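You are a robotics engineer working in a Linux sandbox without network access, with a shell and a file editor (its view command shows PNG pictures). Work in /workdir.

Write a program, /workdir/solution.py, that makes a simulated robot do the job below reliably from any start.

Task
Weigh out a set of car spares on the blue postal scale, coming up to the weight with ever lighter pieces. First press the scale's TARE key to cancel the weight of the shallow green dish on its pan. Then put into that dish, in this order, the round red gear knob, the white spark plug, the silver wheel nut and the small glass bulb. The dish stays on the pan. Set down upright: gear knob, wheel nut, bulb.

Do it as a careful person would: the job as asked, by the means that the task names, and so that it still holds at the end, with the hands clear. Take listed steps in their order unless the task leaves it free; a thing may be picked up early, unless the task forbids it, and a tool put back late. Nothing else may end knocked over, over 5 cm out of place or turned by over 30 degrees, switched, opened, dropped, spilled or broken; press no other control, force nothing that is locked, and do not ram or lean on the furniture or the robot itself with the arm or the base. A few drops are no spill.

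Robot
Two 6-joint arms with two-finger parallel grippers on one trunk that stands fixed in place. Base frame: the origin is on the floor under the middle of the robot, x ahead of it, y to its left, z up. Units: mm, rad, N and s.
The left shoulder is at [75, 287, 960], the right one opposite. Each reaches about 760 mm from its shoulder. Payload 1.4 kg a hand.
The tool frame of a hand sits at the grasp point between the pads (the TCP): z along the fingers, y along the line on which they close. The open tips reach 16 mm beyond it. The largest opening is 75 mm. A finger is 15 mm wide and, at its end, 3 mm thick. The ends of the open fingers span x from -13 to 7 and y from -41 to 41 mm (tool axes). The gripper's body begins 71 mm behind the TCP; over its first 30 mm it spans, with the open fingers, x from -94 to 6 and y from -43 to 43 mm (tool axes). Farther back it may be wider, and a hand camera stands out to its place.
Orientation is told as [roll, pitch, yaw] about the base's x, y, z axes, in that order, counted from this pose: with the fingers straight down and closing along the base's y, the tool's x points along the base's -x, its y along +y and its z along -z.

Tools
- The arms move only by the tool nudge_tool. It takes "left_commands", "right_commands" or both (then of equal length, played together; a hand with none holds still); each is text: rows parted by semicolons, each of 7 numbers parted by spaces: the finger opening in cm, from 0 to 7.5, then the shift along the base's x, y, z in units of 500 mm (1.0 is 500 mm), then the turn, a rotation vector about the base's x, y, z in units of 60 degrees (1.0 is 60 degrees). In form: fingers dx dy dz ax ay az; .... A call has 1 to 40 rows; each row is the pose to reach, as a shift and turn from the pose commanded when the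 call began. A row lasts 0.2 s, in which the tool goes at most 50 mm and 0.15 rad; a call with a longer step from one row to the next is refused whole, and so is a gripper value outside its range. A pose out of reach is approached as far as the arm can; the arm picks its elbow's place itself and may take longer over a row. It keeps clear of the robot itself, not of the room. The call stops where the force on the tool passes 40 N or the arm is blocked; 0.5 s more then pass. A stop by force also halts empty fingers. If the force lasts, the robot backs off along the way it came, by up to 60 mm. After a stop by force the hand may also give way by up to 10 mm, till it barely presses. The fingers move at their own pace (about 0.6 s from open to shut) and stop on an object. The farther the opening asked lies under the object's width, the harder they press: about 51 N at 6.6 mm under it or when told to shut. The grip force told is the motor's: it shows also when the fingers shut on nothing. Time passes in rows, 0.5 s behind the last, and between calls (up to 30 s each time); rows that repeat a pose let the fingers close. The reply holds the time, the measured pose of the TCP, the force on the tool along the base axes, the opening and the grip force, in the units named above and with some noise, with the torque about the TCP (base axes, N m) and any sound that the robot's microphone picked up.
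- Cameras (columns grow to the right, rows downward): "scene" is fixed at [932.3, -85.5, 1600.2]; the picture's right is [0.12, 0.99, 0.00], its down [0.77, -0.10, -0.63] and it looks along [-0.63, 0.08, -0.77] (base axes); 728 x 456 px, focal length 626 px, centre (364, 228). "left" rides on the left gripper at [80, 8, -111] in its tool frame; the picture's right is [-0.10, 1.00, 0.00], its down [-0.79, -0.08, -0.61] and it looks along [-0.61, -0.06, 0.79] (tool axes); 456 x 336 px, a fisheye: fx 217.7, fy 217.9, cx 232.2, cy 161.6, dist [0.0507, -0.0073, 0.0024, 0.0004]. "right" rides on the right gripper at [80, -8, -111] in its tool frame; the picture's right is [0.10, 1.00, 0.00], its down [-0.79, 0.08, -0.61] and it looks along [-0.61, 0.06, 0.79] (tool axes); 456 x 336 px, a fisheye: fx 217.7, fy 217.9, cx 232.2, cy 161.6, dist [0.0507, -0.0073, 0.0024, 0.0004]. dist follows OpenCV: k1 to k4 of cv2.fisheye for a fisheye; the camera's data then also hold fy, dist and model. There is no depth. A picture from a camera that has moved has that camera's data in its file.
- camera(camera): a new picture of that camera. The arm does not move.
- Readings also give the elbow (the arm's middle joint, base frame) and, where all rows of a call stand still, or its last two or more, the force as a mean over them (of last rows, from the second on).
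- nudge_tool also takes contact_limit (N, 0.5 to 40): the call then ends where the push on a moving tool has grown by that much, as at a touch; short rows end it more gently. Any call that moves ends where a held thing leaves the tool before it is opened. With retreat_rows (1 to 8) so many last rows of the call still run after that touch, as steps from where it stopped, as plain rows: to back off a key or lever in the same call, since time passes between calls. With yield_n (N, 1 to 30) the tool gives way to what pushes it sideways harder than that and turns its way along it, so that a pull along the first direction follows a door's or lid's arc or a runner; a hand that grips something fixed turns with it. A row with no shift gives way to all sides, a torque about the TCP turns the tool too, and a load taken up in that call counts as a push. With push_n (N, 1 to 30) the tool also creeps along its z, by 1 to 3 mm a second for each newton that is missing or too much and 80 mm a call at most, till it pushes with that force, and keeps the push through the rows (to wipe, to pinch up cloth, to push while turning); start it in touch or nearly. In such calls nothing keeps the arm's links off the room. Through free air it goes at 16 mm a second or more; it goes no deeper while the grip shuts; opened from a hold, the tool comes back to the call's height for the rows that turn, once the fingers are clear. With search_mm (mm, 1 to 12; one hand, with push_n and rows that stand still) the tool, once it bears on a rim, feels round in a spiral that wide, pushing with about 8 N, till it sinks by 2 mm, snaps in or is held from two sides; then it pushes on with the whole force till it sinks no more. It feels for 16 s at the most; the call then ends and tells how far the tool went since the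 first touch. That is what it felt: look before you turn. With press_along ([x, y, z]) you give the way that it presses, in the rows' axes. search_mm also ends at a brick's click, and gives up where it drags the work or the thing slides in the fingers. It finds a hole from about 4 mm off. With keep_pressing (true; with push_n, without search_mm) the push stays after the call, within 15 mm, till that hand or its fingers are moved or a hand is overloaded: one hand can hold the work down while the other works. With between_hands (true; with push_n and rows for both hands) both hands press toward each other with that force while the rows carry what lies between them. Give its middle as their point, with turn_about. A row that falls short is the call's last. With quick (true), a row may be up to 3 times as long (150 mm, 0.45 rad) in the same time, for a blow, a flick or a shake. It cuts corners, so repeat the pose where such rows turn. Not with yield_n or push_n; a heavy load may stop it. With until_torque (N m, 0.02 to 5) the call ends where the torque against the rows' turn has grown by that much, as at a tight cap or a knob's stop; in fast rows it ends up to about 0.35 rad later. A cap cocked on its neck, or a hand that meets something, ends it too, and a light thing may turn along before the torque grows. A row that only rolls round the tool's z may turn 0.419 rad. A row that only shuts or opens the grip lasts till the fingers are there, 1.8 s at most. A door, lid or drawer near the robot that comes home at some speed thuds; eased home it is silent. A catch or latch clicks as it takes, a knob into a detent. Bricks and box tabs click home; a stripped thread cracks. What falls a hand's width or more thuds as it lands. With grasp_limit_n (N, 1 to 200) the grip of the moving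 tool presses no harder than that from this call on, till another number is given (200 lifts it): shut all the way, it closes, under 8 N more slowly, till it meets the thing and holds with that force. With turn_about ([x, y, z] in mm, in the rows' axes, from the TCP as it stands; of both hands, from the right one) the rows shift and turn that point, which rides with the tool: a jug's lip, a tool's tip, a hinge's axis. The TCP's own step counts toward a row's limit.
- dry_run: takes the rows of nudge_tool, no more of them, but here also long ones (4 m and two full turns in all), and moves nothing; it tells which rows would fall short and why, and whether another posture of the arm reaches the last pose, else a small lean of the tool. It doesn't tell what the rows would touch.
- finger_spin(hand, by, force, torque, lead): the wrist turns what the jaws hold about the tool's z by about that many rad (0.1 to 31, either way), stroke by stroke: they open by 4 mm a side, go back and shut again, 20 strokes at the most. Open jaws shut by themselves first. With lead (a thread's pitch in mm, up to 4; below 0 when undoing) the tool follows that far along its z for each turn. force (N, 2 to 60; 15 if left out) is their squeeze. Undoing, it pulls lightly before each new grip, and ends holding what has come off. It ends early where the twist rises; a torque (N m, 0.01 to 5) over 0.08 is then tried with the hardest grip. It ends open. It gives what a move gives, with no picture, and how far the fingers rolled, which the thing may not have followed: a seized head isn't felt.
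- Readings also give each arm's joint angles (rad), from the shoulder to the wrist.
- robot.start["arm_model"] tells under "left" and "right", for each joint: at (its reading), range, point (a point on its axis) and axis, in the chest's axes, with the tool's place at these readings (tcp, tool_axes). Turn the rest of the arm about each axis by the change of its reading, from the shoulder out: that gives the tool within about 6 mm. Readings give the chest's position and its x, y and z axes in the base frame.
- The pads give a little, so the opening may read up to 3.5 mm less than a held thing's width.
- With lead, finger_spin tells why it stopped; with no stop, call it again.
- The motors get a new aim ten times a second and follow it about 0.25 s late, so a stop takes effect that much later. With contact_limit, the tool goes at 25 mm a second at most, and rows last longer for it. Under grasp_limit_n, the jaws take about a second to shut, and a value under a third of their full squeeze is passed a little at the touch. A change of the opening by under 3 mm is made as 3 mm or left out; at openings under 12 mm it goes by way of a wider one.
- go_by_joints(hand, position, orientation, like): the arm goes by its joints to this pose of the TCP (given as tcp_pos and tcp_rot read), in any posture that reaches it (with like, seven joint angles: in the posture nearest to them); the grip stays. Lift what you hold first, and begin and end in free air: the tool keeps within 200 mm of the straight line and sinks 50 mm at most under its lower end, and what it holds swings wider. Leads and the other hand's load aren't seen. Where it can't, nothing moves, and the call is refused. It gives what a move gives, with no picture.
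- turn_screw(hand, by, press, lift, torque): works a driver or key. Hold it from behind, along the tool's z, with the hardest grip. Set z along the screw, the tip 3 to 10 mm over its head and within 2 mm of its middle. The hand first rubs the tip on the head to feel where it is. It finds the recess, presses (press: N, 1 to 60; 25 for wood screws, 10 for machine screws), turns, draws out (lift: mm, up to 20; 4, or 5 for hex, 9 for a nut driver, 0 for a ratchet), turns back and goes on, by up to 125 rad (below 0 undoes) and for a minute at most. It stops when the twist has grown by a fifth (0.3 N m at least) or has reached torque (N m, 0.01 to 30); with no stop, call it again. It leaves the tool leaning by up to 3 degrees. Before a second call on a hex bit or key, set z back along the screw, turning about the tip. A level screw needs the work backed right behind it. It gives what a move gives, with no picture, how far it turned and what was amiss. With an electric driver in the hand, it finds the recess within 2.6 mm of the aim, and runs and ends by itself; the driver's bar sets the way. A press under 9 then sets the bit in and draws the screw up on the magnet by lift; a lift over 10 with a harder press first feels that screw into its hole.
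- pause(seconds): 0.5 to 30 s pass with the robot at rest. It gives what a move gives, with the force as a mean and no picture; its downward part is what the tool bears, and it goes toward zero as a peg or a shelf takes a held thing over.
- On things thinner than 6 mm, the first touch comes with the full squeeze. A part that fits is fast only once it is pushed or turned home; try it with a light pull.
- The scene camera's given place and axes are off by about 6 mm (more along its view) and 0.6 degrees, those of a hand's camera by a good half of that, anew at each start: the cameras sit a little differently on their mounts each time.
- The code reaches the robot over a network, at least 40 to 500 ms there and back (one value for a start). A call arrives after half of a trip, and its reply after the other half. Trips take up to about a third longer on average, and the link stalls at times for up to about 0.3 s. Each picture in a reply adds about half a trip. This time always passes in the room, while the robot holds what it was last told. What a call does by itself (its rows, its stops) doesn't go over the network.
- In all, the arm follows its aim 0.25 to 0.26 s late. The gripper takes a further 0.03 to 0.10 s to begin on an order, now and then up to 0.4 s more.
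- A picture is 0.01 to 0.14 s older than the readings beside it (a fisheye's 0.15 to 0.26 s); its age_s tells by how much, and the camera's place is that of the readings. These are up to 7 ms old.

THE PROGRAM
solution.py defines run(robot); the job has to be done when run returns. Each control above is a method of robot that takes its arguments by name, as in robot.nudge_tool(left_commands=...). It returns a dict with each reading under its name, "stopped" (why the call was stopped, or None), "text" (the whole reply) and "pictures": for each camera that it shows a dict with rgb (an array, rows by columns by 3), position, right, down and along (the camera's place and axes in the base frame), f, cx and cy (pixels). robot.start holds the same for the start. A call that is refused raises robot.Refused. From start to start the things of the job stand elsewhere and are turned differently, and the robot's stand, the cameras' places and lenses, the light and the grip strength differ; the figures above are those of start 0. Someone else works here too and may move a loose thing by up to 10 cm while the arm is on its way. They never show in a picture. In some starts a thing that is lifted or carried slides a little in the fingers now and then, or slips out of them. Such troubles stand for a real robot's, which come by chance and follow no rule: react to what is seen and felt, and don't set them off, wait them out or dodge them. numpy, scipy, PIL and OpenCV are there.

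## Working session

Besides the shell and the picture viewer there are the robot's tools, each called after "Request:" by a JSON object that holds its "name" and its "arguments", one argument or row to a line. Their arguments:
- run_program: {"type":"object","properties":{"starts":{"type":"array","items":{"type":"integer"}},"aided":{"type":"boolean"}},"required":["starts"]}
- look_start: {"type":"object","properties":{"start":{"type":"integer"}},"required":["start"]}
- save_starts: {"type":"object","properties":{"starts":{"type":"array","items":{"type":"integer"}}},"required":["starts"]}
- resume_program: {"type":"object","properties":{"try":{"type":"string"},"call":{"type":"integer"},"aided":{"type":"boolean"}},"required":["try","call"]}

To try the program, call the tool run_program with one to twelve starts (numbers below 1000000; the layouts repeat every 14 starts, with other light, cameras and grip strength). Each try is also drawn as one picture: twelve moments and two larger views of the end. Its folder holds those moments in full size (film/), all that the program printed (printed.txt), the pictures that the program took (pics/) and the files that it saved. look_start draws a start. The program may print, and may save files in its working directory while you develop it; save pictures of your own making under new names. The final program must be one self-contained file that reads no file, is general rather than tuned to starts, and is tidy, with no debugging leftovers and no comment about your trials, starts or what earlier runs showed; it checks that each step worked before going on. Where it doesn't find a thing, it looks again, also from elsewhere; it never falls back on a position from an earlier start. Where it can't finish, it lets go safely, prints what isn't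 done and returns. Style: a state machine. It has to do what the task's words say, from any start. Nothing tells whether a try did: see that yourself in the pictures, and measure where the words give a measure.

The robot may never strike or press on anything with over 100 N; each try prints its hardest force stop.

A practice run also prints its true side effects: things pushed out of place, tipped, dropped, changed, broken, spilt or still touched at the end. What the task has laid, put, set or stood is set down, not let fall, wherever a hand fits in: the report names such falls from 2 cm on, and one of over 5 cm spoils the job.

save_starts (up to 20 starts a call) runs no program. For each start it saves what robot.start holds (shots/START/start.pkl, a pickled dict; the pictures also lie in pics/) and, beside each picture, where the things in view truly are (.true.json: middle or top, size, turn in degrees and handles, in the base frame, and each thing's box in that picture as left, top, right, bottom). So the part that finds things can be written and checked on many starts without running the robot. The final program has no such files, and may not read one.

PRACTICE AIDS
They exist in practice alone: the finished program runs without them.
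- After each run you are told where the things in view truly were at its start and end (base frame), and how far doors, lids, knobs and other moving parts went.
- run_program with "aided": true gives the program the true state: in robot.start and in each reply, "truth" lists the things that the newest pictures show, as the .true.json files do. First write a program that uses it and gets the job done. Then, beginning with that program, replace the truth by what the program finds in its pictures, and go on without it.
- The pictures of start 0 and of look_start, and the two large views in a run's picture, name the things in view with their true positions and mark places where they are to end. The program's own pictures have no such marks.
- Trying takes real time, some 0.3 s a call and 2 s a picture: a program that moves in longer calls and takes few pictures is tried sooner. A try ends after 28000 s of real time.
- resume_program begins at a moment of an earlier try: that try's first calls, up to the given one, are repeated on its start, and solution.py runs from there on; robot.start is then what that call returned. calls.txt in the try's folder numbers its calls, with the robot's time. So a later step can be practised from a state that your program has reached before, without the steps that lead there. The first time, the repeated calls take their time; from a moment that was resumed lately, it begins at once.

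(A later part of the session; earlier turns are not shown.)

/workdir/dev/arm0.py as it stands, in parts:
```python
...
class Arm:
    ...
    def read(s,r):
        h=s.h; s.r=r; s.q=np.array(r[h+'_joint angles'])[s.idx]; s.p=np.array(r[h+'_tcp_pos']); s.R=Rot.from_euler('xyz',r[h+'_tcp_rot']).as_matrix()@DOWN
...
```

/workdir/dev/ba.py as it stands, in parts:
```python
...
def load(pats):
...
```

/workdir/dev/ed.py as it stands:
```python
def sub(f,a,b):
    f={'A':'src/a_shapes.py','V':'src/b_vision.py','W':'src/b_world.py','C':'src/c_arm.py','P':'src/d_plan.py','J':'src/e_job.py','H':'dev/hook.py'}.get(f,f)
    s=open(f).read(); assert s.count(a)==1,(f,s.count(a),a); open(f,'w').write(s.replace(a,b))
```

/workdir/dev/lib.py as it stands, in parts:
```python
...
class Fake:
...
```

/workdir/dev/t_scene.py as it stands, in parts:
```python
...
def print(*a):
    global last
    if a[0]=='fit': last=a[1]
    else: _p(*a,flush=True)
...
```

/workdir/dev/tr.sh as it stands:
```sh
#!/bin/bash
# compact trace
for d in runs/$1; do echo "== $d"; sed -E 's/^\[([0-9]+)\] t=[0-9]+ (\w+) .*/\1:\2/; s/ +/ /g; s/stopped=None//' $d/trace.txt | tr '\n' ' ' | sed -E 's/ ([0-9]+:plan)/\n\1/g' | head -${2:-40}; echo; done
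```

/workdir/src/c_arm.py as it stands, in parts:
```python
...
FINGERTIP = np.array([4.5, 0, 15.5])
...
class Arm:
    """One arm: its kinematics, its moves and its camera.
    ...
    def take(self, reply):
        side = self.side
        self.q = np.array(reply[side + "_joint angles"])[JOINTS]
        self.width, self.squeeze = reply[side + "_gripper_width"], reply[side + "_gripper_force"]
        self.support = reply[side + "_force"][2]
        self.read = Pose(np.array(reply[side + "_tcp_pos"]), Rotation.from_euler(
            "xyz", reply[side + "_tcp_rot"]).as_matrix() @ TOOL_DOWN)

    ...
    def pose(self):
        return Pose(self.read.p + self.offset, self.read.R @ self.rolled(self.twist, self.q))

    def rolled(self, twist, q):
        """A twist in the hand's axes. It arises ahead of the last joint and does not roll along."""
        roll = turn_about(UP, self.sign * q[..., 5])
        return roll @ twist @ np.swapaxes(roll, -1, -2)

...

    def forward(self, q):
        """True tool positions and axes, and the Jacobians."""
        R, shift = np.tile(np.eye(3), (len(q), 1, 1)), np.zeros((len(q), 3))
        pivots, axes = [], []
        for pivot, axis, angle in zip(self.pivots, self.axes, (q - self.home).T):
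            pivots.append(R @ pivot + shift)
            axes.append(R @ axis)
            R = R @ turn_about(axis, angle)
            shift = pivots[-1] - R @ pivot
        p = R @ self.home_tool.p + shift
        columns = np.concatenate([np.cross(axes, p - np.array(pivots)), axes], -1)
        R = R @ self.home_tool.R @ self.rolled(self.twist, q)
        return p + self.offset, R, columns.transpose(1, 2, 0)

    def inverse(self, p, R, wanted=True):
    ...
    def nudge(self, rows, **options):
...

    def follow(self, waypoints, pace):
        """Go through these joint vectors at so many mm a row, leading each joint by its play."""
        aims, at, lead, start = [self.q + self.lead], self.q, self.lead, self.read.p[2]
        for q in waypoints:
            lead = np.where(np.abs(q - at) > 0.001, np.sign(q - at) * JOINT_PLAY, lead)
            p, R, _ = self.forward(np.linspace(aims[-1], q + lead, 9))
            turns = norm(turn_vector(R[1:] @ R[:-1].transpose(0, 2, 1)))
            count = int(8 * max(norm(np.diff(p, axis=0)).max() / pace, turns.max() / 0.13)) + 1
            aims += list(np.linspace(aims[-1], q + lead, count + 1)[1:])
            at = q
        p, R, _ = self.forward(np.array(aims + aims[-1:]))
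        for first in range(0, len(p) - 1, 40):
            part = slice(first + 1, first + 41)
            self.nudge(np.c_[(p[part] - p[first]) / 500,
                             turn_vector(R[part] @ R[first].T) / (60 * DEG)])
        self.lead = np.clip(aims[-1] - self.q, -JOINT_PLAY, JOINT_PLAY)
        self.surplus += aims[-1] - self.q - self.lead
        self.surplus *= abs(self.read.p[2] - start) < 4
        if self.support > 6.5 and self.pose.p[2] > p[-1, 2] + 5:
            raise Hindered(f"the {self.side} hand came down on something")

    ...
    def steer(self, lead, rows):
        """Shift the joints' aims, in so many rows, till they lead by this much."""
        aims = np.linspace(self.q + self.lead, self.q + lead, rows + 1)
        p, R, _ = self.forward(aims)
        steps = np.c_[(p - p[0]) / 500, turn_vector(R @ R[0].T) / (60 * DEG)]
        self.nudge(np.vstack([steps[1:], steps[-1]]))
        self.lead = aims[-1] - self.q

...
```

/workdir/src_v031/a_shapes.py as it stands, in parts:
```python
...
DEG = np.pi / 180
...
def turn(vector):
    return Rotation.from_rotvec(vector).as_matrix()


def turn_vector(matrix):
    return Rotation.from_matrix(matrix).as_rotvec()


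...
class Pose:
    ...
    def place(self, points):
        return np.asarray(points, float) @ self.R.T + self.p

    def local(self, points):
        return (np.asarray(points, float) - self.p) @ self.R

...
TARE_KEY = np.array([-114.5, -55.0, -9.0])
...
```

```bash
cd /workdir && cat > /tmp/e1.py <<'E'
exec(open('dev/ed.py').read())
sub('C','''    def forward(self, q):
        """True tool positions and axes, and the Jacobians."""
''','''    def chain(self, q):
        """Tool positions and axes as they would be read, and the Jacobians."""
''')
sub('C','''        R = R @ self.home_tool.R @ self.rolled(self.twist, q)
        return p + self.offset, R, columns.transpose(1, 2, 0)
''','''        return p, R @ self.home_tool.R, columns.transpose(1, 2, 0)

    def forward(self, q):
        """True tool positions and axes, and the Jacobians."""
        p, R, jacobians = self.chain(q)
        return p + self.offset, R @ self.rolled(self.twist, q), jacobians
''')
sub('C','''            p, R, _ = self.forward(np.linspace(aims[-1], q + lead, 9))''','''            p, R, _ = self.chain(np.linspace(aims[-1], q + lead, 9))''')
sub('C','''        p, R, _ = self.forward(np.array(aims + aims[-1:]))
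        for first in range(0, len(p) - 1, 40):
            part = slice(first + 1, first + 41)
            self.nudge(np.c_[(p[part] - p[first]) / 500,
                             turn_vector(R[part] @ R[first].T) / (60 * DEG)])
''','''        self.drive(aims)
''')
sub('C','''        if self.support > 6.5 and self.pose.p[2] > p[-1, 2] + 5:''','''        if self.support > 6.5 and self.read.p[2] > self.chain(aims[-1][None])[0][0, 2] + 5:''')
sub('C','''    def follow(self, waypoints, pace):''','''    def drive(self, aims):
        """Shift the joints' aims, a row for each, from the first of these to the last."""
        p, R, _ = self.chain(np.vstack([aims, aims[-1]]))
        for first in range(0, len(p) - 1, 40):
            part = slice(first + 1, first + 41)
            self.nudge(np.c_[(p[part] - p[first]) / 500,
                             turn_vector(R[part] @ R[first].T) / (60 * DEG)])

    def follow(self, waypoints, pace):''')
sub('C','''        p, R, _ = self.forward(aims)
        steps = np.c_[(p - p[0]) / 500, turn_vector(R @ R[0].T) / (60 * DEG)]
        self.nudge(np.vstack([steps[1:], steps[-1]]))
''','''        self.drive(aims)
''')
E
python3 /tmp/e1.py; ./build.sh && python3 -c "import solution" && sed -n 110,224p src/a_shapes.py; cat dev/t_right.py | head -30
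```

```text
1946 solution.py
        marks = np.linspace(start, end, round(norm(end - start) / 1.5) + 1)
        cut += [(a, b, *normals) for a, b in zip(marks, marks[1:])]
    return np.reshape(cut, (-1, 4, 3)).transpose(1, 0, 2)


@dataclass(eq=False)
class Pose:
    p: np.ndarray
    R: np.ndarray

    def place(self, points):
        return np.asarray(points, float) @ self.R.T + self.p

    def local(self, points):
        return (np.asarray(points, float) - self.p) @ self.R

    def times(self, other):
        return Pose(self.place(other.p), self.R @ other.R)

    def inverse(self):
        return Pose(-self.p @ self.R, self.R.T)

    def shifted(self, shift):
        return Pose(self.p + shift, self.R)


# ---------------------------------------------------------------- the things

@dataclass(eq=False)
class Kind:
    """A spare part, measured from the point at which it is gripped."""
    name: str
    pieces: list      # (colour, convex point set) for fitting its outline
    creases: list     # the edges that show within the outline
    probes: list      # (z, radius, colour) of the cross-sections that tell it from others
    ends: tuple       # z of its two ends
    balls: list       # (z, radius) of spheres that fill its shape
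    hull: tuple       # half sizes of a box between its ends, and the margin by which it stands out
    rests: list       # (tilt, height) of the ways it rests; the first is the right way up
    width: float      # between the pads
    force: float      # of the grip
    berth: float = 0  # the added room that it is given, if it topples easily

    @property
    def points(self):
        return np.vstack([points for _, points in self.pieces])

    def spheres(self, pose):
        """Rows of x, y, z and radius: its balls, and its hull's corners if these are sharp."""
        (z, radius), (half, margin) = np.transpose(self.balls), self.hull
        corners = self.box(pose)[0].place(np.transpose(grid(*np.outer(half, (-1, 1)))))
        return np.vstack([np.c_[pose.place(np.outer(z, UP)), radius]]
                         + [np.c_[corners, np.zeros(8)]] * (margin == 0))

    def box(self, pose):
        """The room that it takes up where it rests."""
        half, margin = self.hull
        return pose.shifted(np.mean(self.ends) * pose.R[:, 2]), half, margin + self.berth

    def rest(self, pose):
        """The way of resting that this pose is nearest to."""
        return min(self.rests, key=lambda rest: abs(rest[0] - tilt_of(pose.R[:, 2])))

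    def yaw(self, pose):
        return bearing(pose.R[:, 2 if self.rest(pose)[0] else 0])

    def right_way_up(self, pose):
        return self.rest(pose) is self.rests[0]


KNOB = Kind(
    "gear knob",
    [("red", lathe([(-30, 10.4), (-12, 10.8)])),
     ("red", lathe([(-17, 11.8), (-8, 20), (-4, 21.4), (0, 21.9), (4, 21.5), (8, 20.1),
                    (12, 17), (15, 11.6), (17, 5.5), (18.2, 0.5)], 28))],
    [], [], (-30, 18), [(-22, 12), (-1, 22)], ((0, 0, 5), 22),
    [(0, 30), (68 * DEG, 21.5), (103 * DEG, 21.5), (145 * DEG, 19.5)], 43, 20, 8)
PLUG = Kind(
    "spark plug",
    [("pale", lathe([(-52.5, 2.7), (-42.5, 2.7)])), ("pale", lathe([(-42.5, 4.5), (-7.5, 6)])),
     ("pale", lathe([(-7.5, 9), (7.5, 9)], 6)), ("pale", lathe([(7.5, 6.5), (29.5, 6.5)]))],
    ribs((-7.5, 9), (7.5, 9), 6) + ring(-7.5, 9, 6) + ring(7.5, 9, 6) + ring(29.5, 6.5, 12)
    + ring(-42.5, 4.5, 12),
    [(-37, 4.7, "white"), (-25, 5.2, "white"), (-13, 5.8, "white"), (0, 9, "metal"),
     (14, 6.5, "metal"), (24, 6.5, "metal")],
    (-52.5, 29.5), [(z, 11) for z in range(-45, 23, 13)], ((9, 7.8, 41), 0),
    [(90 * DEG, 9)], 15.6, 20)
NUT = Kind(
    "wheel nut",
    [("metal", lathe([(-9, 11.5), (5.4, 11.5)], 6)), ("metal", lathe([(5.4, 11.5), (7, 10.3)], 6)),
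     ("metal", lathe([(7, 9), (17, 5.4)]))],
    ribs((-9, 11.5), (5.4, 11.5), 6) + ring(-9, 11.5, 6, -99) + ring(5.4, 11.5, 6, 0.6)
    + ring(7, 10.3, 6, 0.5) + ribs((8.5, 8.5), (16, 5.8), 12) + ring(17, 5.4, 12, 99),
    [(8, 11.5, "metal"), (14, 9, "metal")],
    (-9, 17), [(0, 12), (9, 9)], ((3, 3, 6), 8.5), [(0, 9), (90 * DEG, 10)], 20, 15)
BULB = Kind(
    "bulb",
    [("brass", lathe([(-28, 7.3), (-11, 7.3)])),
     ("pale", lathe([(-11, 5), (-9, 7), (-7, 8.3), (-4, 9.6), (-1, 10.2), (3, 10.2), (7, 9.5),
                     (11, 7.9), (14, 5.8), (16.5, 3.2), (18, 0.5)]))],
    ring(-28, 7.3, 12) + ring(-11, 7.3, 12),
    [(-24, 7.3, "brass"), (-16, 7.3, "brass"), (-2, 10, "pale"), (9, 9, "pale")],
    (-28, 18), [(z, 12.5) for z in (-19, -5, 9)], ((10.5, 9, 23), 0),
    [(90 * DEG, 10.5)], 20, 8)
SPARES = [KNOB, PLUG, NUT, BULB]

# The scale, from the middle of the dish's floor, with x pointing away from its keys.
DECK, PAN, DISH_FLOOR, RIM = TABLE + 24, TABLE + 36, TABLE + 40, TABLE + 48
LEDGES = (DECK, PAN, RIM)
DISH = ("green", slab(0, 0, 84.8, 59.9, (-4, 8), 4.3))
DISPLAY = ("dark", slab(-115.6, 25.4, 13.1, 43.1, (DECK - DISH_FLOOR,)))
SCALE = [DISH[1], slab(0, 0, 86, 101, (-8, PAN - DISH_FLOOR)),
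         slab(-28, 0, 113, 86, (TABLE - DISH_FLOOR, DECK - DISH_FLOOR))]
TARE_KEY = np.array([-114.5, -55.0, -9.0])
ZERO_TEXT = 47      # "0 g" is shorter than this on the display, and the dish's weight is longer
__name__='x'; exec(open('dev/t_plan.py').read())
for n in map(int,sys.argv[1:]):
  rng=np.random.default_rng(n)
  for kind,tilt in((KNOB,68),(KNOB,103),(KNOB,145),(NUT,90)):
    J=job(n); D=J.desk; t0=time.time()
    if kind is NUT: step(J); step(J)
    yaw=rng.uniform(-180,180); D.things[kind]=D.at_rest(kind,Pose(D.things[kind].p,attitude(yaw*DEG,tilt*DEG))); s=f'{n} {kind.name[-4:]} t{tilt} y{yaw:.0f}'
    for _ in range(5):
        if kind not in J.undone(): break
        r=step(J); s+=(r.split(' o')[0]+' c'+r.split(' c')[1].split(' g')[0]+' t%.0f|'%(tilt_of(D.things[kind].R[:,2])/DEG)) if r else ' NO WAY'
        if not r: break
    print(s+' %.0fs'%(time.time()-t0))
```

Request:
{"name": "run_program", "arguments": {
  "starts": [49,57,58,59,60,61,62,63,64,65,66,67],
  "aided": true
}}

```text
start 49: the program ran to its end; ended at 335 s after 134 calls; force stops 0; side effects: none; picture: runs/032_start49/film.png
truly, at the start (base frame, mm): postal scale tare key middle [441.0, -77.0, 809.0], slid to -0.0 (shut 0.0, open 3.0); gear knob middle [412.0, -175.0, 804.0], turned -161.0 degrees; coin dish top [560.0, -33.0, 819.0], turned -6.0 degrees; spark plug middle [474.0, -318.0, 789.0], turned 101.0 degrees; wheel nut middle [540.0, 139.0, 793.0], turned -98.0 degrees; tail lamp bulb middle [511.0, 195.0, 790.0], turned 174.0 degrees; postal scale middle [533.0, -31.0, 798.0], turned -96.0 degrees; coin dish middle [560.0, -33.0, 822.0], turned -6.0 degrees; rubber stamp middle [693.0, -157.0, 819.0], turned -96.0 degrees
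truly, at the end (base frame, mm): postal scale tare key middle [441.0, -77.0, 809.0], slid to -0.0 (shut 0.0, open 3.0); gear knob middle [595.0, -14.0, 844.0], turned -163.0 degrees; coin dish top [560.0, -34.0, 819.0], turned -6.0 degrees; spark plug middle [544.0, -61.0, 829.0], turned 94.0 degrees; wheel nut middle [509.0, -31.0, 833.0], turned -105.0 degrees; tail lamp bulb middle [541.0, -4.0, 830.0], turned -90.0 degrees
truly, parts that move: postal scale tare key slides from 0 (shut) to 3 (open) mm: -0 at the start, -0 to 3 on the way, -0 at the end; postage meter print key slides from 0 (shut) to 3 (open) mm: -0 at the start, -0 to -0 on the way, -0 at the end
Done.

start 57: the program ran to its end; ended at 326 s after 149 calls; force stops 0; side effects: none; picture: runs/032_start57/film.png
truly, at the start (base frame, mm): postal scale tare key middle [428.0, -89.0, 809.0], slid to -0.0 (shut 0.0, open 3.0); gear knob middle [514.0, -207.0, 804.0], turned -4.0 degrees; coin dish top [539.0, -27.0, 819.0], turned 3.0 degrees; spark plug middle [435.0, -241.0, 789.0], turned 22.0 degrees; wheel nut middle [410.0, 206.0, 793.0], turned 153.0 degrees; tail lamp bulb middle [489.0, 155.0, 790.0], turned 111.0 degrees; postal scale middle [511.0, -29.0, 798.0], turned -87.0 degrees; coin dish middle [539.0, -27.0, 822.0], turned 3.0 degrees; rubber stamp middle [690.0, -128.0, 819.0], turned -87.0 degrees
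truly, at the end (base frame, mm): postal scale tare key middle [428.0, -89.0, 809.0], slid to -0.0 (shut 0.0, open 3.0); gear knob middle [595.0, -30.0, 844.0], turned -5.0 degrees; coin dish top [539.0, -29.0, 819.0], turned 4.0 degrees; spark plug middle [521.0, -56.0, 829.0], turned 106.0 degrees; wheel nut middle [544.0, -11.0, 833.0], turned 134.0 degrees; tail lamp bulb middle [502.0, -18.0, 830.0], turned 60.0 degrees; postal scale middle [511.0, -29.0, 798.0], turned -87.0 degrees; coin dish middle [539.0, -29.0, 822.0], turned 4.0 degrees
truly, parts that move: postal scale tare key slides from 0 (shut) to 3 (open) mm: -0 at the start, -0 to 3 on the way, -0 at the end; postage meter print key slides from 0 (shut) to 3 (open) mm: -0 at the start, -0 to -0 on the way, -0 at the end; postage meter rate key slides from 0 (shut) to 3 (open) mm: -0 at the start, -0 to -0 on the way, -0 at the end
Done.

start 58: the program ran to its end; ended at 356 s after 162 calls; force stops 0; side effects: none; picture: runs/032_start58/film.png
truly, at the start (base frame, mm): postal scale tare key middle [475.0, -63.0, 809.0], slid to -0.0 (shut 0.0, open 3.0); gear knob middle [552.0, -313.0, 804.0], turned 3.0 degrees; coin dish top [587.0, -5.0, 819.0], turned 1.0 degrees; spark plug middle [606.0, -154.0, 789.0], turned -39.0 degrees; wheel nut middle [511.0, 272.0, 793.0], turned -51.0 degrees; tail lamp bulb middle [567.0, 138.0, 790.0], turned 25.0 degrees; postal scale middle [560.0, -6.0, 798.0], turned -89.0 degrees; coin dish middle [587.0, -5.0, 822.0], turned 1.0 degrees
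truly, at the end (base frame, mm): postal scale tare key middle [475.0, -63.0, 809.0], slid to -0.0 (shut 0.0, open 3.0); gear knob middle [648.0, -20.0, 844.0], turned 34.0 degrees; coin dish top [587.0, -5.0, 819.0], turned 1.0 degrees; spark plug middle [566.0, -34.0, 829.0], turned -91.0 degrees; wheel nut middle [535.0, 11.0, 833.0], turned -62.0 degrees; tail lamp bulb middle [590.0, 14.0, 830.0], turned 59.0 degrees
truly, parts that move: postal scale tare key slides from 0 (shut) to 3 (open) mm: -0 at the start, -0 to 3 on the way, -0 at the end; postage meter print key slides from 0 (shut) to 3 (open) mm: -0 at the start, -0 to -0 on the way, -0 at the end
Done.

start 59: the program ran to its end; ended at 371 s after 173 calls; force stops 0; side effects: none; picture: runs/032_start59/film.png
truly, at the start (base frame, mm): postal scale tare key middle [453.0, -86.0, 809.0], slid to -0.0 (shut 0.0, open 3.0); gear knob middle [485.0, -282.0, 804.0], turned -46.0 degrees; coin dish top [562.0, -22.0, 819.0], turned 5.0 degrees; spark plug middle [627.0, -232.0, 789.0], turned 67.0 degrees; wheel nut middle [429.0, 262.0, 793.0], turned -2.0 degrees; tail lamp bulb middle [515.0, 219.0, 790.0], turned -17.0 degrees; postal scale middle [534.0, -24.0, 798.0], turned -85.0 degrees; coin dish middle [562.0, -22.0, 822.0], turned 5.0 degrees
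truly, at the end (base frame, mm): postal scale tare key middle [452.0, -86.0, 809.0], slid to -0.0 (shut 0.0, open 3.0); gear knob middle [624.0, -30.0, 844.0], turned -30.0 degrees; coin dish top [562.0, -22.0, 819.0], turned 5.0 degrees; spark plug middle [535.0, -59.0, 829.0], turned 105.0 degrees; wheel nut middle [577.0, -5.0, 833.0], turned -31.0 degrees; tail lamp bulb middle [522.0, -11.0, 830.0], turned -120.0 degrees
truly, parts that move: postal scale tare key slides from 0 (shut) to 3 (open) mm: -0 at the start, -0 to -0 on the way, -0 at the end; postage meter print key slides from 0 (shut) to 3 (open) mm: -0 at the start, -0 to -0 on the way, -0 at the end; postage meter rate key slides from 0 (shut) to 3 (open) mm: -0 at the start, -0 to -0 on the way, -0 at the end
Done.

start 60: the program ran to its end; ended at 293 s after 136 calls; force stops 0; side effects: none; picture: runs/032_start60/film.png
truly, at the start (base frame, mm): postal scale tare key middle [464.0, -158.0, 809.0], slid to -0.0 (shut 0.0, open 3.0); gear knob middle [522.0, -289.0, 804.0], turned -90.0 degrees; coin dish top [583.0, -114.0, 819.0], turned -5.0 degrees; spark plug middle [619.0, -379.0, 789.0], turned -1.0 degrees; wheel nut middle [514.0, 46.0, 793.0], turned 121.0 degrees; tail lamp bulb middle [553.0, 217.0, 790.0], turned -152.0 degrees; postal scale middle [555.0, -112.0, 798.0], turned -95.0 degrees; coin dish middle [583.0, -114.0, 822.0], turned -5.0 degrees
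truly, at the end (base frame, mm): postal scale tare key middle [464.0, -158.0, 809.0], slid to -0.0 (shut 0.0, open 3.0); gear knob middle [639.0, -135.0, 844.0], turned -75.0 degrees; coin dish top [583.0, -114.0, 819.0], turned -6.0 degrees; spark plug middle [541.0, -107.0, 829.0], turned 180.0 degrees; wheel nut middle [576.0, -137.0, 833.0], turned 46.0 degrees; tail lamp bulb middle [587.0, -91.0, 830.0], turned -105.0 degrees; postal scale middle [555.0, -112.0, 798.0], turned -95.0 degrees; coin dish middle [583.0, -114.0, 822.0], turned -6.0 degrees
truly, parts that move: postal scale tare key slides from 0 (shut) to 3 (open) mm: -0 at the start, -0 to 3 on the way, -0 at the end; postage meter print key slides from 0 (shut) to 3 (open) mm: -0 at the start, -0 to -0 on the way, -0 at the end; postage meter rate key slides from 0 (shut) to 3 (open) mm: -0 at the start, -0 to -0 on the way, -0 at the end
Done.

start 61: the program ran to its end; ended at 304 s after 139 calls; force stops 0; side effects: none; picture: runs/032_start61/film.png
truly, at the start (base frame, mm): postal scale tare key middle [492.0, -54.0, 809.0], slid to -0.0 (shut 0.0, open 3.0); gear knob middle [640.0, -182.0, 804.0], turned -45.0 degrees; coin dish top [601.0, 11.0, 819.0], turned 5.0 degrees; spark plug middle [534.0, -292.0, 789.0], turned -154.0 degrees; wheel nut middle [521.0, 242.0, 793.0], turned -18.0 degrees; tail lamp bulb middle [548.0, 168.0, 790.0], turned -127.0 degrees; postal scale middle [573.0, 9.0, 798.0], turned -85.0 degrees; coin dish middle [601.0, 11.0, 822.0], turned 5.0 degrees
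truly, at the end (base frame, mm): postal scale tare key middle [492.0, -54.0, 809.0], slid to -0.0 (shut 0.0, open 3.0); gear knob middle [656.0, -10.0, 844.0], turned -17.0 degrees; coin dish top [601.0, 11.0, 819.0], turned 5.0 degrees; spark plug middle [618.0, 32.0, 829.0], turned -60.0 degrees; wheel nut middle [555.0, 31.0, 833.0], turned -76.0 degrees; tail lamp bulb middle [556.0, -14.0, 830.0], turned -135.0 degrees
truly, parts that move: postal scale tare key slides from 0 (shut) to 3 (open) mm: -0 at the start, -0 to 3 on the way, -0 at the end; postage meter print key slides from 0 (shut) to 3 (open) mm: -0 at the start, -0 to -0 on the way, -0 at the end
Done.

start 62: the program ran to its end; ended at 402 s after 153 calls; force stops 0; side effects: none; picture: runs/032_start62/film.png
truly, at the start (base frame, mm): postal scale tare key middle [402.0, -47.0, 809.0], slid to -0.0 (shut 0.0, open 3.0); gear knob middle [453.0, -233.0, 804.0], turned -2.0 degrees; coin dish top [511.0, 18.0, 819.0], turned 5.0 degrees; spark plug middle [555.0, -200.0, 789.0], turned 170.0 degrees; wheel nut middle [430.0, 162.0, 793.0], turned 72.0 degrees; tail lamp bulb middle [394.0, 325.0, 790.0], turned -15.0 degrees; postal scale middle [484.0, 15.0, 798.0], turned -85.0 degrees; coin dish middle [511.0, 18.0, 822.0], turned 5.0 degrees; rubber stamp middle [665.0, -80.0, 819.0], turned -85.0 degrees; envelope middle [674.0, 111.0, 782.0], turned -83.0 degrees
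truly, at the end (base frame, mm): postal scale tare key middle [402.0, -47.0, 809.0], slid to -0.0 (shut 0.0, open 3.0); gear knob middle [457.0, 27.0, 844.0], turned -75.0 degrees; coin dish top [511.0, 18.0, 819.0], turned 5.0 degrees; spark plug middle [534.0, -4.0, 829.0], turned 89.0 degrees; wheel nut middle [505.0, 40.0, 833.0], turned 135.0 degrees; tail lamp bulb middle [549.0, 41.0, 830.0], turned -135.0 degrees; postal scale middle [484.0, 15.0, 798.0], turned -85.0 degrees; coin dish middle [511.0, 18.0, 822.0], turned 5.0 degrees
truly, parts that move: postal scale tare key slides from 0 (shut) to 3 (open) mm: -0 at the start, -0 to 3 on the way, -0 at the end; postage meter print key slides from 0 (shut) to 3 (open) mm: -0 at the start, -0 to -0 on the way, -0 at the end; postage meter rate key slides from 0 (shut) to 3 (open) mm: -0 at the start, -0 to -0 on the way, -0 at the end
carry: stopped in row 10 (right hand): the held thing left the tool; the commanded pose is now the measured one
Done.

start 63: the program ran to its end; ended at 569 s after 179 calls; force stops 0; side effects: none; picture: runs/032_start63/film.png
truly, at the start (base frame, mm): postal scale tare key middle [441.0, -77.0, 809.0], slid to -0.0 (shut 0.0, open 3.0); gear knob middle [412.0, -175.0, 804.0], turned -161.0 degrees; coin dish top [560.0, -33.0, 819.0], turned -6.0 degrees; spark plug middle [474.0, -318.0, 789.0], turned 101.0 degrees; wheel nut middle [540.0, 139.0, 793.0], turned -98.0 degrees; tail lamp bulb middle [511.0, 195.0, 790.0], turned 174.0 degrees; postal scale middle [533.0, -31.0, 798.0], turned -96.0 degrees; coin dish middle [560.0, -33.0, 822.0], turned -6.0 degrees; rubber stamp middle [693.0, -157.0, 819.0], turned -96.0 degrees
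truly, at the end (base frame, mm): postal scale tare key middle [441.0, -77.0, 808.0], slid to -0.0 (shut 0.0, open 3.0); gear knob middle [612.0, -32.0, 844.0], turned -143.0 degrees; coin dish top [560.0, -33.0, 819.0], turned -6.0 degrees; spark plug middle [511.0, -24.0, 829.0], turned 166.0 degrees; wheel nut middle [562.0, -10.0, 833.0], turned -120.0 degrees; tail lamp bulb middle [561.0, -60.0, 830.0], turned 60.0 degrees
truly, parts that move: postal scale tare key slides from 0 (shut) to 3 (open) mm: -0 at the start, -0 to 3 on the way, -0 at the end; postage meter print key slides from 0 (shut) to 3 (open) mm: -0 at the start, -0 to -0 on the way, -0 at the end; postage meter rate key slides from 0 (shut) to 3 (open) mm: -0 at the start, -0 to -0 on the way, -0 at the end
carry: stopped in row 5 (right hand): the held thing left the tool; the commanded pose is now the measured one
carry: stopped in row 6 (right hand): the held thing left the tool; the commanded pose is now the measured one
descend: the spark plug is not where it was
Done.

start 64: the program ran to its end; ended at 419 s after 160 calls; force stops 0; side effects: none; picture: runs/032_start64/film.png
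truly, at the start (base frame, mm): postal scale tare key middle [436.0, -41.0, 809.0], slid to -0.0 (shut 0.0, open 3.0); gear knob middle [444.0, -183.0, 804.0], turned -167.0 degrees; coin dish top [546.0, 23.0, 819.0], turned 4.0 degrees; spark plug middle [560.0, -107.0, 789.0], turned -87.0 degrees; wheel nut middle [385.0, 236.0, 793.0], turned -11.0 degrees; tail lamp bulb middle [606.0, 176.0, 790.0], turned -129.0 degrees; postal scale middle [518.0, 21.0, 798.0], turned -86.0 degrees; coin dish middle [546.0, 23.0, 822.0], turned 4.0 degrees
truly, at the end (base frame, mm): postal scale tare key middle [436.0, -41.0, 809.0], slid to -0.0 (shut 0.0, open 3.0); gear knob middle [585.0, 0.0, 844.0], turned -123.0 degrees; coin dish top [546.0, 24.0, 819.0], turned 4.0 degrees; spark plug middle [566.0, 52.0, 829.0], turned -86.0 degrees; wheel nut middle [501.0, 48.0, 833.0], turned -71.0 degrees; tail lamp bulb middle [507.0, -12.0, 830.0], turned -87.0 degrees; postal scale middle [518.0, 21.0, 798.0], turned -86.0 degrees; coin dish middle [546.0, 24.0, 822.0], turned 4.0 degrees
truly, parts that move: postal scale tare key slides from 0 (shut) to 3 (open) mm: -0 at the start, -0 to 3 on the way, -0 at the end; postage meter print key slides from 0 (shut) to 3 (open) mm: -0 at the start, -0 to -0 on the way, -0 at the end; postage meter rate key slides from 0 (shut) to 3 (open) mm: -0 at the start, -0 to -0 on the way, -0 at the end
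Done.

start 65: the program ran to its end; ended at 358 s after 134 calls; force stops 0; side effects: none; picture: runs/032_start65/film.png
truly, at the start (base frame, mm): postal scale tare key middle [410.0, -53.0, 809.0], slid to -0.0 (shut 0.0, open 3.0); gear knob middle [382.0, -218.0, 804.0], turned 89.0 degrees; coin dish top [521.0, 8.0, 819.0], turned 3.0 degrees; spark plug middle [536.0, -325.0, 789.0], turned -80.0 degrees; wheel nut middle [407.0, 171.0, 793.0], turned -90.0 degrees; tail lamp bulb middle [419.0, 302.0, 790.0], turned 169.0 degrees; postal scale middle [493.0, 6.0, 798.0], turned -87.0 degrees; coin dish middle [521.0, 8.0, 822.0], turned 3.0 degrees; rubber stamp middle [672.0, -94.0, 819.0], turned -87.0 degrees
truly, at the end (base frame, mm): postal scale tare key middle [410.0, -53.0, 809.0], slid to -0.0 (shut 0.0, open 3.0); gear knob middle [470.0, -6.0, 844.0], turned 74.0 degrees; coin dish top [521.0, 7.0, 819.0], turned 3.0 degrees; spark plug middle [553.0, -9.0, 829.0], turned -75.0 degrees; wheel nut middle [562.0, 23.0, 833.0], turned -122.0 degrees; tail lamp bulb middle [515.0, 35.0, 830.0], turned 119.0 degrees
truly, parts that move: postal scale tare key slides from 0 (shut) to 3 (open) mm: -0 at the start, -0 to 3 on the way, -0 at the end; postage meter print key slides from 0 (shut) to 3 (open) mm: -0 at the start, -0 to -0 on the way, -0 at the end; postage meter rate key slides from 0 (shut) to 3 (open) mm: -0 at the start, -0 to -0 on the way, -0 at the end
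Done.

start 66: the program ran to its end; ended at 310 s after 129 calls; force stops 0; side effects: none; picture: runs/032_start66/film.png
truly, at the start (base frame, mm): postal scale tare key middle [420.0, -87.0, 809.0], slid to -0.0 (shut 0.0, open 3.0); gear knob middle [530.0, -215.0, 804.0], turned -160.0 degrees; coin dish top [537.0, -40.0, 819.0], turned -4.0 degrees; spark plug middle [437.0, -321.0, 789.0], turned 50.0 degrees; wheel nut middle [408.0, 201.0, 793.0], turned -65.0 degrees; tail lamp bulb middle [532.0, 122.0, 790.0], turned 120.0 degrees; postal scale middle [510.0, -38.0, 798.0], turned -94.0 degrees; coin dish middle [537.0, -40.0, 822.0], turned -4.0 degrees; rubber stamp middle [674.0, -160.0, 819.0], turned -94.0 degrees
truly, at the end (base frame, mm): postal scale tare key middle [420.0, -87.0, 809.0], slid to -0.0 (shut 0.0, open 3.0); gear knob middle [591.0, -36.0, 844.0], turned -160.0 degrees; coin dish top [537.0, -40.0, 819.0], turned -4.0 degrees; spark plug middle [512.0, -11.0, 829.0], turned 76.0 degrees; wheel nut middle [542.0, -75.0, 833.0], turned -121.0 degrees; tail lamp bulb middle [492.0, -58.0, 830.0], turned 15.0 degrees; postal scale middle [510.0, -38.0, 798.0], turned -94.0 degrees; coin dish middle [537.0, -40.0, 822.0], turned -4.0 degrees
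truly, parts that move: postal scale tare key slides from 0 (shut) to 3 (open) mm: -0 at the start, -0 to 3 on the way, -0 at the end; postage meter print key slides from 0 (shut) to 3 (open) mm: -0 at the start, -0 to -0 on the way, -0 at the end; postage meter rate key slides from 0 (shut) to 3 (open) mm: -0 at the start, -0 to -0 on the way, -0 at the end
Done.

start 67: the program ran to its end; ended at 288 s after 130 calls; force stops 0; side effects: none; picture: runs/032_start67/film.png
truly, at the start (base frame, mm): postal scale tare key middle [438.0, -24.0, 809.0], slid to -0.0 (shut 0.0, open 3.0); gear knob middle [412.0, -253.0, 804.0], turned 70.0 degrees; coin dish top [549.0, 36.0, 819.0], turned 3.0 degrees; spark plug middle [607.0, -191.0, 789.0], turned 49.0 degrees; wheel nut middle [429.0, 322.0, 793.0], turned 92.0 degrees; tail lamp bulb middle [592.0, 274.0, 790.0], turned -103.0 degrees; postal scale middle [522.0, 35.0, 798.0], turned -87.0 degrees; coin dish middle [549.0, 36.0, 822.0], turned 3.0 degrees; rubber stamp middle [699.0, -67.0, 819.0], turned -87.0 degrees
truly, at the end (base frame, mm): postal scale tare key middle [438.0, -24.0, 809.0], slid to -0.0 (shut 0.0, open 3.0); gear knob middle [502.0, 22.0, 844.0], turned 85.0 degrees; coin dish top [549.0, 36.0, 819.0], turned 3.0 degrees; spark plug middle [571.0, 12.0, 829.0], turned 105.0 degrees; wheel nut middle [543.0, 62.0, 833.0], turned -32.0 degrees; tail lamp bulb middle [586.0, 61.0, 830.0], turned -120.0 degrees; postal scale middle [522.0, 35.0, 798.0], turned -87.0 degrees; coin dish middle [549.0, 36.0, 822.0], turned 3.0 degrees
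truly, parts that move: postal scale tare key slides from 0 (shut) to 3 (open) mm: -0 at the start, -0 to 3 on the way, -0 at the end; postage meter print key slides from 0 (shut) to 3 (open) mm: -0 at the start, -0 to -0 on the way, -0 at the end; postage meter rate key slides from 0 (shut) to 3 (open) mm: -0 at the start, -0 to -0 on the way, -0 at the end
Done.
```

```bash
cd /workdir && cp -r src src_v032; dev/tr.sh '032*start59' 12 | cut -c1-300; head -22 runs/032_start59/calls.txt | cut -c1-200; cat dev/calls.py | head -20; ls runs/032_start59/pics | head -20
```

```text
== runs/032_start59
0:survey fit 0.83 fit 0.67 fit 0.67 fit 0.58 1:tare dish 0.9 dish 0.74 dish 0.71 display None dish 0.86 dish 0.77 display 57 18:tare dish 0.77 dish 0.86 display None dish 0.8 dish 0.77 display 58 31:tare dish 0.8 dish 0.76 display None  ['heard: click'] dish 0.87 display 33
44:plan  r h0 l45 o75 [ 491. -287. 810.]>h15 l45 c10/12 at [55. -6. 30.] 44:approach fit 0.91 46:descend fit 0.84 miss  fit 0.79 miss [1. 0. 0.7] 51:close width 42.8 52:aim  r >h15 l45 c10/12 at [55. -6. 30.] 52:carry 54:set_down dish 0.98 dish 0.93 rest [2.1 1.4 1.3] 64:inspect fit 0.87 65:survey f
67:plan  r h-22 l30 o46 [ 643. -242. 789.]>h15 l30 c3/8 at [-15. -24. 9.] 67:approach fit 0.72 69:descend fit 0.69 miss  fit 0.58 miss [2.6 7. 0. ] fit 0.58 miss [2.3 4.4 0.1] fit 0.6 miss [1.1 2. 0.5] 92:close width 14.5 93:aim  r >h15 l30 c3/7 at [-15. -24. 9.] 93:carry 95:set_down dish 0.96 dish 
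108:plan  l h0 l30 o50 [437. 253. 789.]>h-30 l38 c3/6 at [15. 18. 10.] 108:approach dish 0.87
110:plan  l h0 l23 o50 [437. 253. 789.]>h-30 l30 c1/4 at [15. 18. 10.] 110:approach fit 0.54 112:descend fit 0.66 miss  fit 0.7 miss [0. 7.2 1.4] fit 0.66 miss [0.6 0.5 1.4] 126:close width 19.5 127:aim  l >h-30 l31 c1/4 at [15. 18. 11.] 127:carry 129:set_down dish 0.93 dish 0.74 rest [ 2.8 -1.4 -0.
141:plan  l h76 l22 o50 [521. 216. 790.]>h-30 l22 c2/2 at [-35. 12. 10.] 141:approach fit 0.75 143:descend fit 0.76 miss  fit 0.76 miss [1.4 4.7 1.1] fit 0.76 miss [0.5 0.5 0.7] 157:close width 17.8 158:aim  l >h-30 l23 c2/2 at [-35. 12. 10.] 158:carry 160:set_down dish 0.95 dish 0.76 rest [1.7 0.6 
173:plan 173:finish Done. 
1 0.1 s camera
2 8.7 s nudge_tool
3 12.4 s nudge_tool
4 12.5 s camera
5 16.3 s nudge_tool
6 16.4 s camera
7 18.4 s nudge_tool
8 20.1 s nudge_tool
9 20.2 s camera
10 21.4 s nudge_tool
11 23.0 s nudge_tool
12 24.2 s nudge_tool
13 25.3 s nudge_tool
14 26.3 s nudge_tool
15 28.9 s pause
16 29.1 s camera
17 32.9 s nudge_tool
18 33.0 s camera
19 36.8 s nudge_tool
20 36.9 s camera
21 38.7 s nudge_tool
22 40.3 s nudge_tool
"""calls.py run range : readings by call"""
exec(open('dev/lib.py').read())
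run=glob.glob(f'runs/{sys.argv[1]}')[0]; log=pickle.load(open(run+'/log.pkl','rb'))
sel=eval(sys.argv[2]); n=0
for name,kw,r in log:
    if name in('nudge_tool','camera','pause'): n+=1
    if n not in sel: continue
    if name=='state': print('--',kw['name'],kw['kind'])
    if name=='nudge_tool':
        side='left' if 'left_commands' in kw else 'right'; rows=np.array([[float(v) for v in x.split()] for x in kw[side+'_commands'].split(';')])
        print(n,f"t={r['t']:.1f}",side[0],len(rows),'rows',rows[-1,1:4]*500,'pos',np.array(r[side+'_tcp_pos']),'F',np.array(r[side+'_force']),'w',r[side+'_gripper_width'],r[side+'_gripper_force'],{k:v for k,v in kw.items() if 'comm' not in k} or '',r['stopped'] or '')
    if name=='fix': print('    fix',kw['ok'],'dish' if kw['dish'] else kw['kind'],kw['pose'][0],'hand',kw['hand'][0],'off',kw['offset'],'tw',kw['twist']/DEG,'sd',kw['sd'][:3])
000_left.json
000_left.png
000_right.json
000_right.png
000_scene.json
000_scene.png
001_scene.json
001_scene.png
005_right.json
005_right.png
008_right.json
008_right.png
011_right.json
011_right.png
020_right.json
020_right.png
022_right.json
022_right.png
025_right.json
025_right.png
```

```bash
cd /workdir && python3 dev/calls.py '032*start59' 'list(range(8,15))+list(range(23,28))+list(range(36,44))' | grep -v fix | cut -c1-170; H=300 python3 dev/show.py '032*start59' '[9,18,36,44]' 4 1; grep -c . /dev/null; for r in runs/03[12]_* runs/02[04]_*; do echo -n "$(grep -c '\] t=.* tare' $r/trace.txt) "; done
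```

```text
8 t=20.1 r 5 rows [ -2.9   7.1 -51.1] pos [466.2 -77.3 840. ] F [-2.2 -1.1  0.7] w 0.0 41.0  
10 t=21.4 r 2 rows [ 3.8 -1.5 -1.3] pos [466.7 -78.3 831.2] F [2.8 3.8 0.2] w 0.0 40.5  
11 t=23.0 r 5 rows [0. 0. 0.] pos [468.3 -78.3 824.7] F [3.2 2.6 5.6] w 0.0 40.1 {'push_n': 10, 'press_along': [0, 0, -1]} 
12 t=24.2 r 3 rows [ 1.5  1.4 38.5] pos [466.5 -79.5 840.9] F [ 0.2  0.7 -3. ] w 0.0 40.3  
13 t=25.3 r 2 rows [ 0.6  1.1 14.1] pos [469.9 -77.2 859.4] F [ 5.5  2.8 -0.5] w 0.0 40.9  
14 t=26.3 r 2 rows [ -2.8  -2.8 -12.3] pos [468.  -78.2 858.4] F [-4.1 -1.5  0.7] w 0.0 40.5  
24 t=42.0 r 4 rows [  1.5   6.3 -10.5] pos [467.6 -78.3 832.8] F [-1.4 -0.9  1.9] w 0.0 43.6  
25 t=43.7 r 5 rows [0. 0. 0.] pos [467.5 -76.7 822.8] F [0.9 0.2 8.3] w 0.0 43.8 {'push_n': 18, 'press_along': [0, 0, -1]} 
26 t=44.9 r 3 rows [ 2.2 -2.1 40.8] pos [464.6 -81.3 831.7] F [-2.   0.2 -2.9] w 0.0 44.3  
27 t=46.0 r 2 rows [ 0.3  5.  24.5] pos [466.1 -77.5 853.1] F [-3.9 -4.  -2.2] w 0.0 43.8  
37 t=61.8 r 3 rows [ 0.9 -3.6 -9. ] pos [466.7 -77.1 830.8] F [-0.5  0.8  1.9] w 0.0 40.6  
38 t=63.5 r 5 rows [0. 0. 0.] pos [468.6 -75.7 822.6] F [ 3.   1.8 12.2] w 0.0 41.1 {'push_n': 28, 'press_along': [0, 0, -1]} 
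39 t=64.7 r 3 rows [ 1.1 -0.7 40. ] pos [464.  -79.  831.1] F [-2.3 -1.7 -1.6] w 0.0 41.1  
40 t=65.7 r 2 rows [ 2.   2.6 22.9] pos [464.9 -78.7 846.7] F [ 0.8  0.2 -1.6] w 0.0 40.5  
41 t=66.8 r 2 rows [4.3 3.1 7.6] pos [470.2 -75.5 858.3] F [ 2.6  0.6 -0.6] w 0.0 40.8  
42 t=67.8 r 2 rows [ -4.8  -1.8 -11.8] pos [468.5 -75.9 858.7] F [-5.4 -2.9  0.7] w 0.0 40.1  
0
1 1 1 1 1 1 2 1 1 1 1 1 1 1 2 3 1 1 1 1 1 1 1 1 1 1 1 1 1 1 1 1 1 1 1 1 1 1 1 1 1 1 1 1 1 1 1 1 
```

View /workdir/pics/m.png

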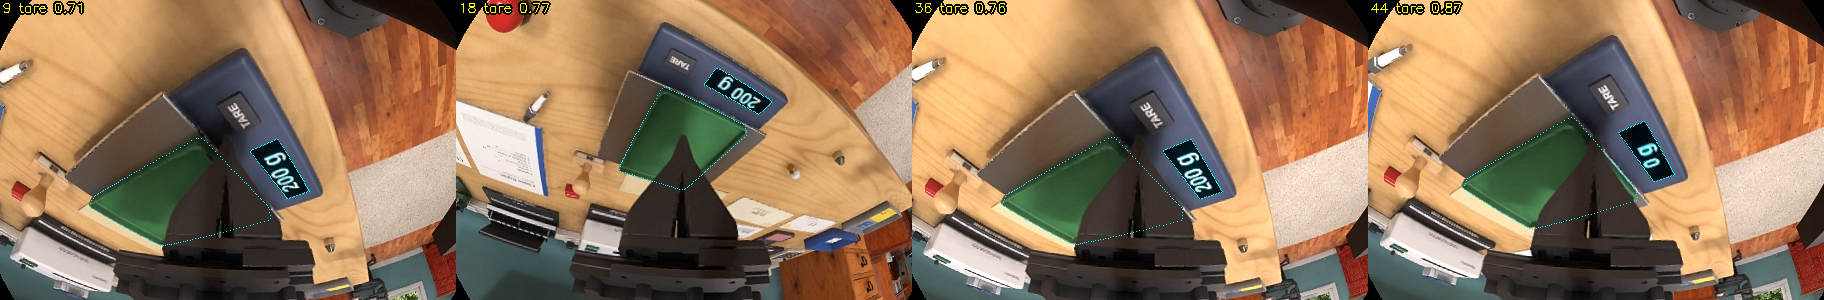

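```bash
cd /workdir && cat > dev/t19.py <<'E'
exec(open('dev/lib.py').read())
for run in sorted(glob.glob('runs/03[12]*')):
    log=pickle.load(open(run+'/log.pkl','rb')); s=run[-7:]; prev=None; n=0
    for name,kw,r in log:
        if name=='nudge_tool':
            side='left' if 'left_commands' in kw else 'right'
            if 'push_n' in kw: s+=f" | push {kw['push_n']} F {r[side+'_force'][2]} dz {r[side+'_tcp_pos'][2]-prev[side+'_tcp_pos'][2]:.1f}"; last=r
            if 'click' in r['text']: s+=' click'+('' if 'push_n' in kw else '(later)')
            prev=r
    print(s)
    if run.endswith('59'): print(last['text'][:500])
E
python3 dev/t19.py
```

```text
start45 | push 10 F 5.5 dz -6.4 click
start46 | push 10 F 8.3 dz -3.7 click
start47 | push 10 F 3.0 dz -7.8 click
start48 | push 10 F 8.7 dz -4.0 click
start49 | push 10 F 7.6 dz -3.9 click
start50 | push 10 F 4.8 dz -7.4 click
start51 | push 10 F 2.5 dz -8.4 | push 18 F 11.3 dz -9.8 click
start52 | push 10 F 8.5 dz -2.5 click
start53 | push 10 F 7.3 dz -2.9 click
start54 | push 10 F 7.0 dz -10.8 click
start55 | push 10 F 8.0 dz -7.4 click
start56 | push 10 F 5.7 dz -5.1 click
start49 | push 10 F 7.3 dz -4.3 click
start57 | push 10 F 7.8 dz -3.7 click
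start58 | push 10 F 1.5 dz -8.5 | push 18 F 10.1 dz -9.5 click
start59 | push 10 F 5.6 dz -6.5 | push 18 F 8.3 dz -10.0 | push 28 F 12.2 dz -8.2 click
t: 63.5
left_tcp_pos: [223.7, 290.4, 1000.4]
left_tcp_rot: [0.005, -0.007, 0.0]
left_force: [1.5, -1.5, 0.5]
left_mean force: [2.27, -1.11, 1.75]
left_moment: [0.03, 0.05, 0.02]
left_gripper_width: 75.0
left_gripper_force: 0.1
left_joint angles: [0.051, -0.246, 0.0, 1.958, 1.424, 1.576, 0.052]
left_elbow: [16.2, 301.9, 1215.9]
right_tcp_pos: [468.6, -75.7, 822.6]
right_tcp_rot: [-0.009, -0.204, 1.044]
right_force: [3.0, 1.8, 12.2]
right_mean force: [1.75, 1.43, 7.86]
right_moment: [0.0, 0.03, 0.
start60 | push 10 F 7.3 dz -3.6 click
start61 | push 10 F 5.0 dz -3.5 click
start62 | push 10 F 4.9 dz -10.4 click
start63 | push 10 F 6.8 dz -4.6 click
start64 | push 10 F 6.5 dz -9.0 click
start65 | push 10 F 8.0 dz -2.6 click
start66 | push 10 F 7.4 dz -6.7 click
start67 | push 10 F 6.1 dz -3.0 click
```

```bash
cd /workdir && cat > dev/t19.py <<'E'
exec(open('dev/lib.py').read())
for run in sorted(glob.glob('runs/'+sys.argv[1])):
    log=pickle.load(open(run+'/log.pkl','rb')); s=run[-7:]; prev=None; n=0
    F=Fake(log[0][2]); arms={s:Arm(F,s) for s in('left','right')}
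    for name,kw,r in log:
        if name=='fix' and kw['ok']:
            a=arms[kw['side']]; a.offset,a.twist=kw['offset'],turn(kw['twist'])
            if kw['dish']: dish=Pose(*kw['pose'])
        if name=='nudge_tool':
            side='left' if 'left_commands' in kw else 'right'; a=arms[side]
            if 'push_n' in kw: b=dish.local(a.pose.place(FINGERTIP))-TARE_KEY
            a.take(r)
            if 'push_n' in kw: s+=f" | F {r[side+'_force'][2]} {b}>{dish.local(a.pose.place(FINGERTIP))-TARE_KEY}"; last=r
            if 'click' in r['text']: s+=' click'+('' if 'push_n' in kw else '(later)')
    print(s)
E
python3 dev/t19.py '03[12]*'; python3 - <<'E'
import pickle,json
log=pickle.load(open('/workdir/runs/032_start59/log.pkl','rb'))
print([t for t in log[0][2]['truth'] if 'tare' in t['name']])
E
```

```text
start45 | F 5.5 [-1.1  0.2  2.1]>[-0.   0.9 -4.3] click
start46 | F 8.3 [-0.4  0.4  2.4]>[-0.4  0.3 -1.3] click
start47 | F 3.0 [-1.7  0.5  3.3]>[-0.5  1.  -4.5] click
start48 | F 8.7 [-1.   2.1  0.3]>[-0.9  1.7 -3.7] click
start49 | F 7.6 [ 1.  -0.2  2.8]>[ 1.  -0.2 -1.1] click
start50 | F 4.8 [-0.9  0.5  2.3]>[ 0.2  0.9 -5.1] click
start51 | F 2.5 [0.7 0.8 5.3]>[ 2.5  2.2 -3.1] | F 11.3 [-1.1  1.4  3.3]>[-1.7  2.2 -6.5] click
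start52 | F 8.5 [-0.6 -0.1  3.2]>[-0.6 -0.3  0.7] click
start53 | F 7.3 [ 1.8 -1.7  8.1]>[ 1.6 -1.5  5.2] click
start54 | F 7.0 [-2.   1.4  2. ]>[-2.   1.  -8.8] click
start55 | F 8.0 [ 0.2 -0.1  3.7]>[ 0.2 -0.6 -3.7] click
start56 | F 5.7 [ 0.6 -1.6  2.4]>[ 1.1 -1.5 -2.7] click
start49 | F 7.3 [-1.4  1.2  2.5]>[-1.4  1.2 -1.8] click
start57 | F 7.8 [0.  1.1 4.7]>[0.1 1.2 1. ] click
start58 | F 1.5 [-0.9 -1.   2.7]>[ 3.6  0.4 -5.9] | F 10.1 [-3.  -0.7 -0.4]>[-0.8  0.6 -9.9] click
start59 | F 5.6 [-0.7  0.4  2.6]>[ 1.   0.3 -3.9] | F 8.3 [0.8 0.7 2.8]>[ 0.9  2.3 -7.2] | F 12.2 [-0.3  0.   2.7]>[ 1.9  1.3 -5.5] click
start60 | F 7.3 [-0.1  0.8  5. ]>[-0.3  0.8  1.4] click
start61 | F 5.0 [-2.  -0.5  1.8]>[-1.7 -0.1 -1.7] click
start62 | F 4.9 [-0.9  0.8  3.3]>[-0.   0.5 -7.1] click
start63 | F 6.8 [-1.1 -1.   0.8]>[-0.1 -0.1 -3.8] click
start64 | F 6.5 [1.5 1.8 6.9]>[ 1.4  2.3 -2.1] click
start65 | F 8.0 [ 0.6 -0.8  6.2]>[ 0.5 -0.7  3.6] click
start66 | F 7.4 [ 0.4 -0.7  3. ]>[ 1.1 -0.8 -3.7] click
start67 | F 6.1 [ 0.  -0.6  1.2]>[-0.2 -0.2 -1.8] click
[{'name': 'postal scale tare key', 'centre': [453.0, -86.0, 809.0], 'handles': [[453.0, -86.0, 811.0]], 'moves': 'slides', 'axis': [0.0, 0.0, -1.0], 'now': -0.0, 'shut_open': [0.0, 3.0]}]
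```

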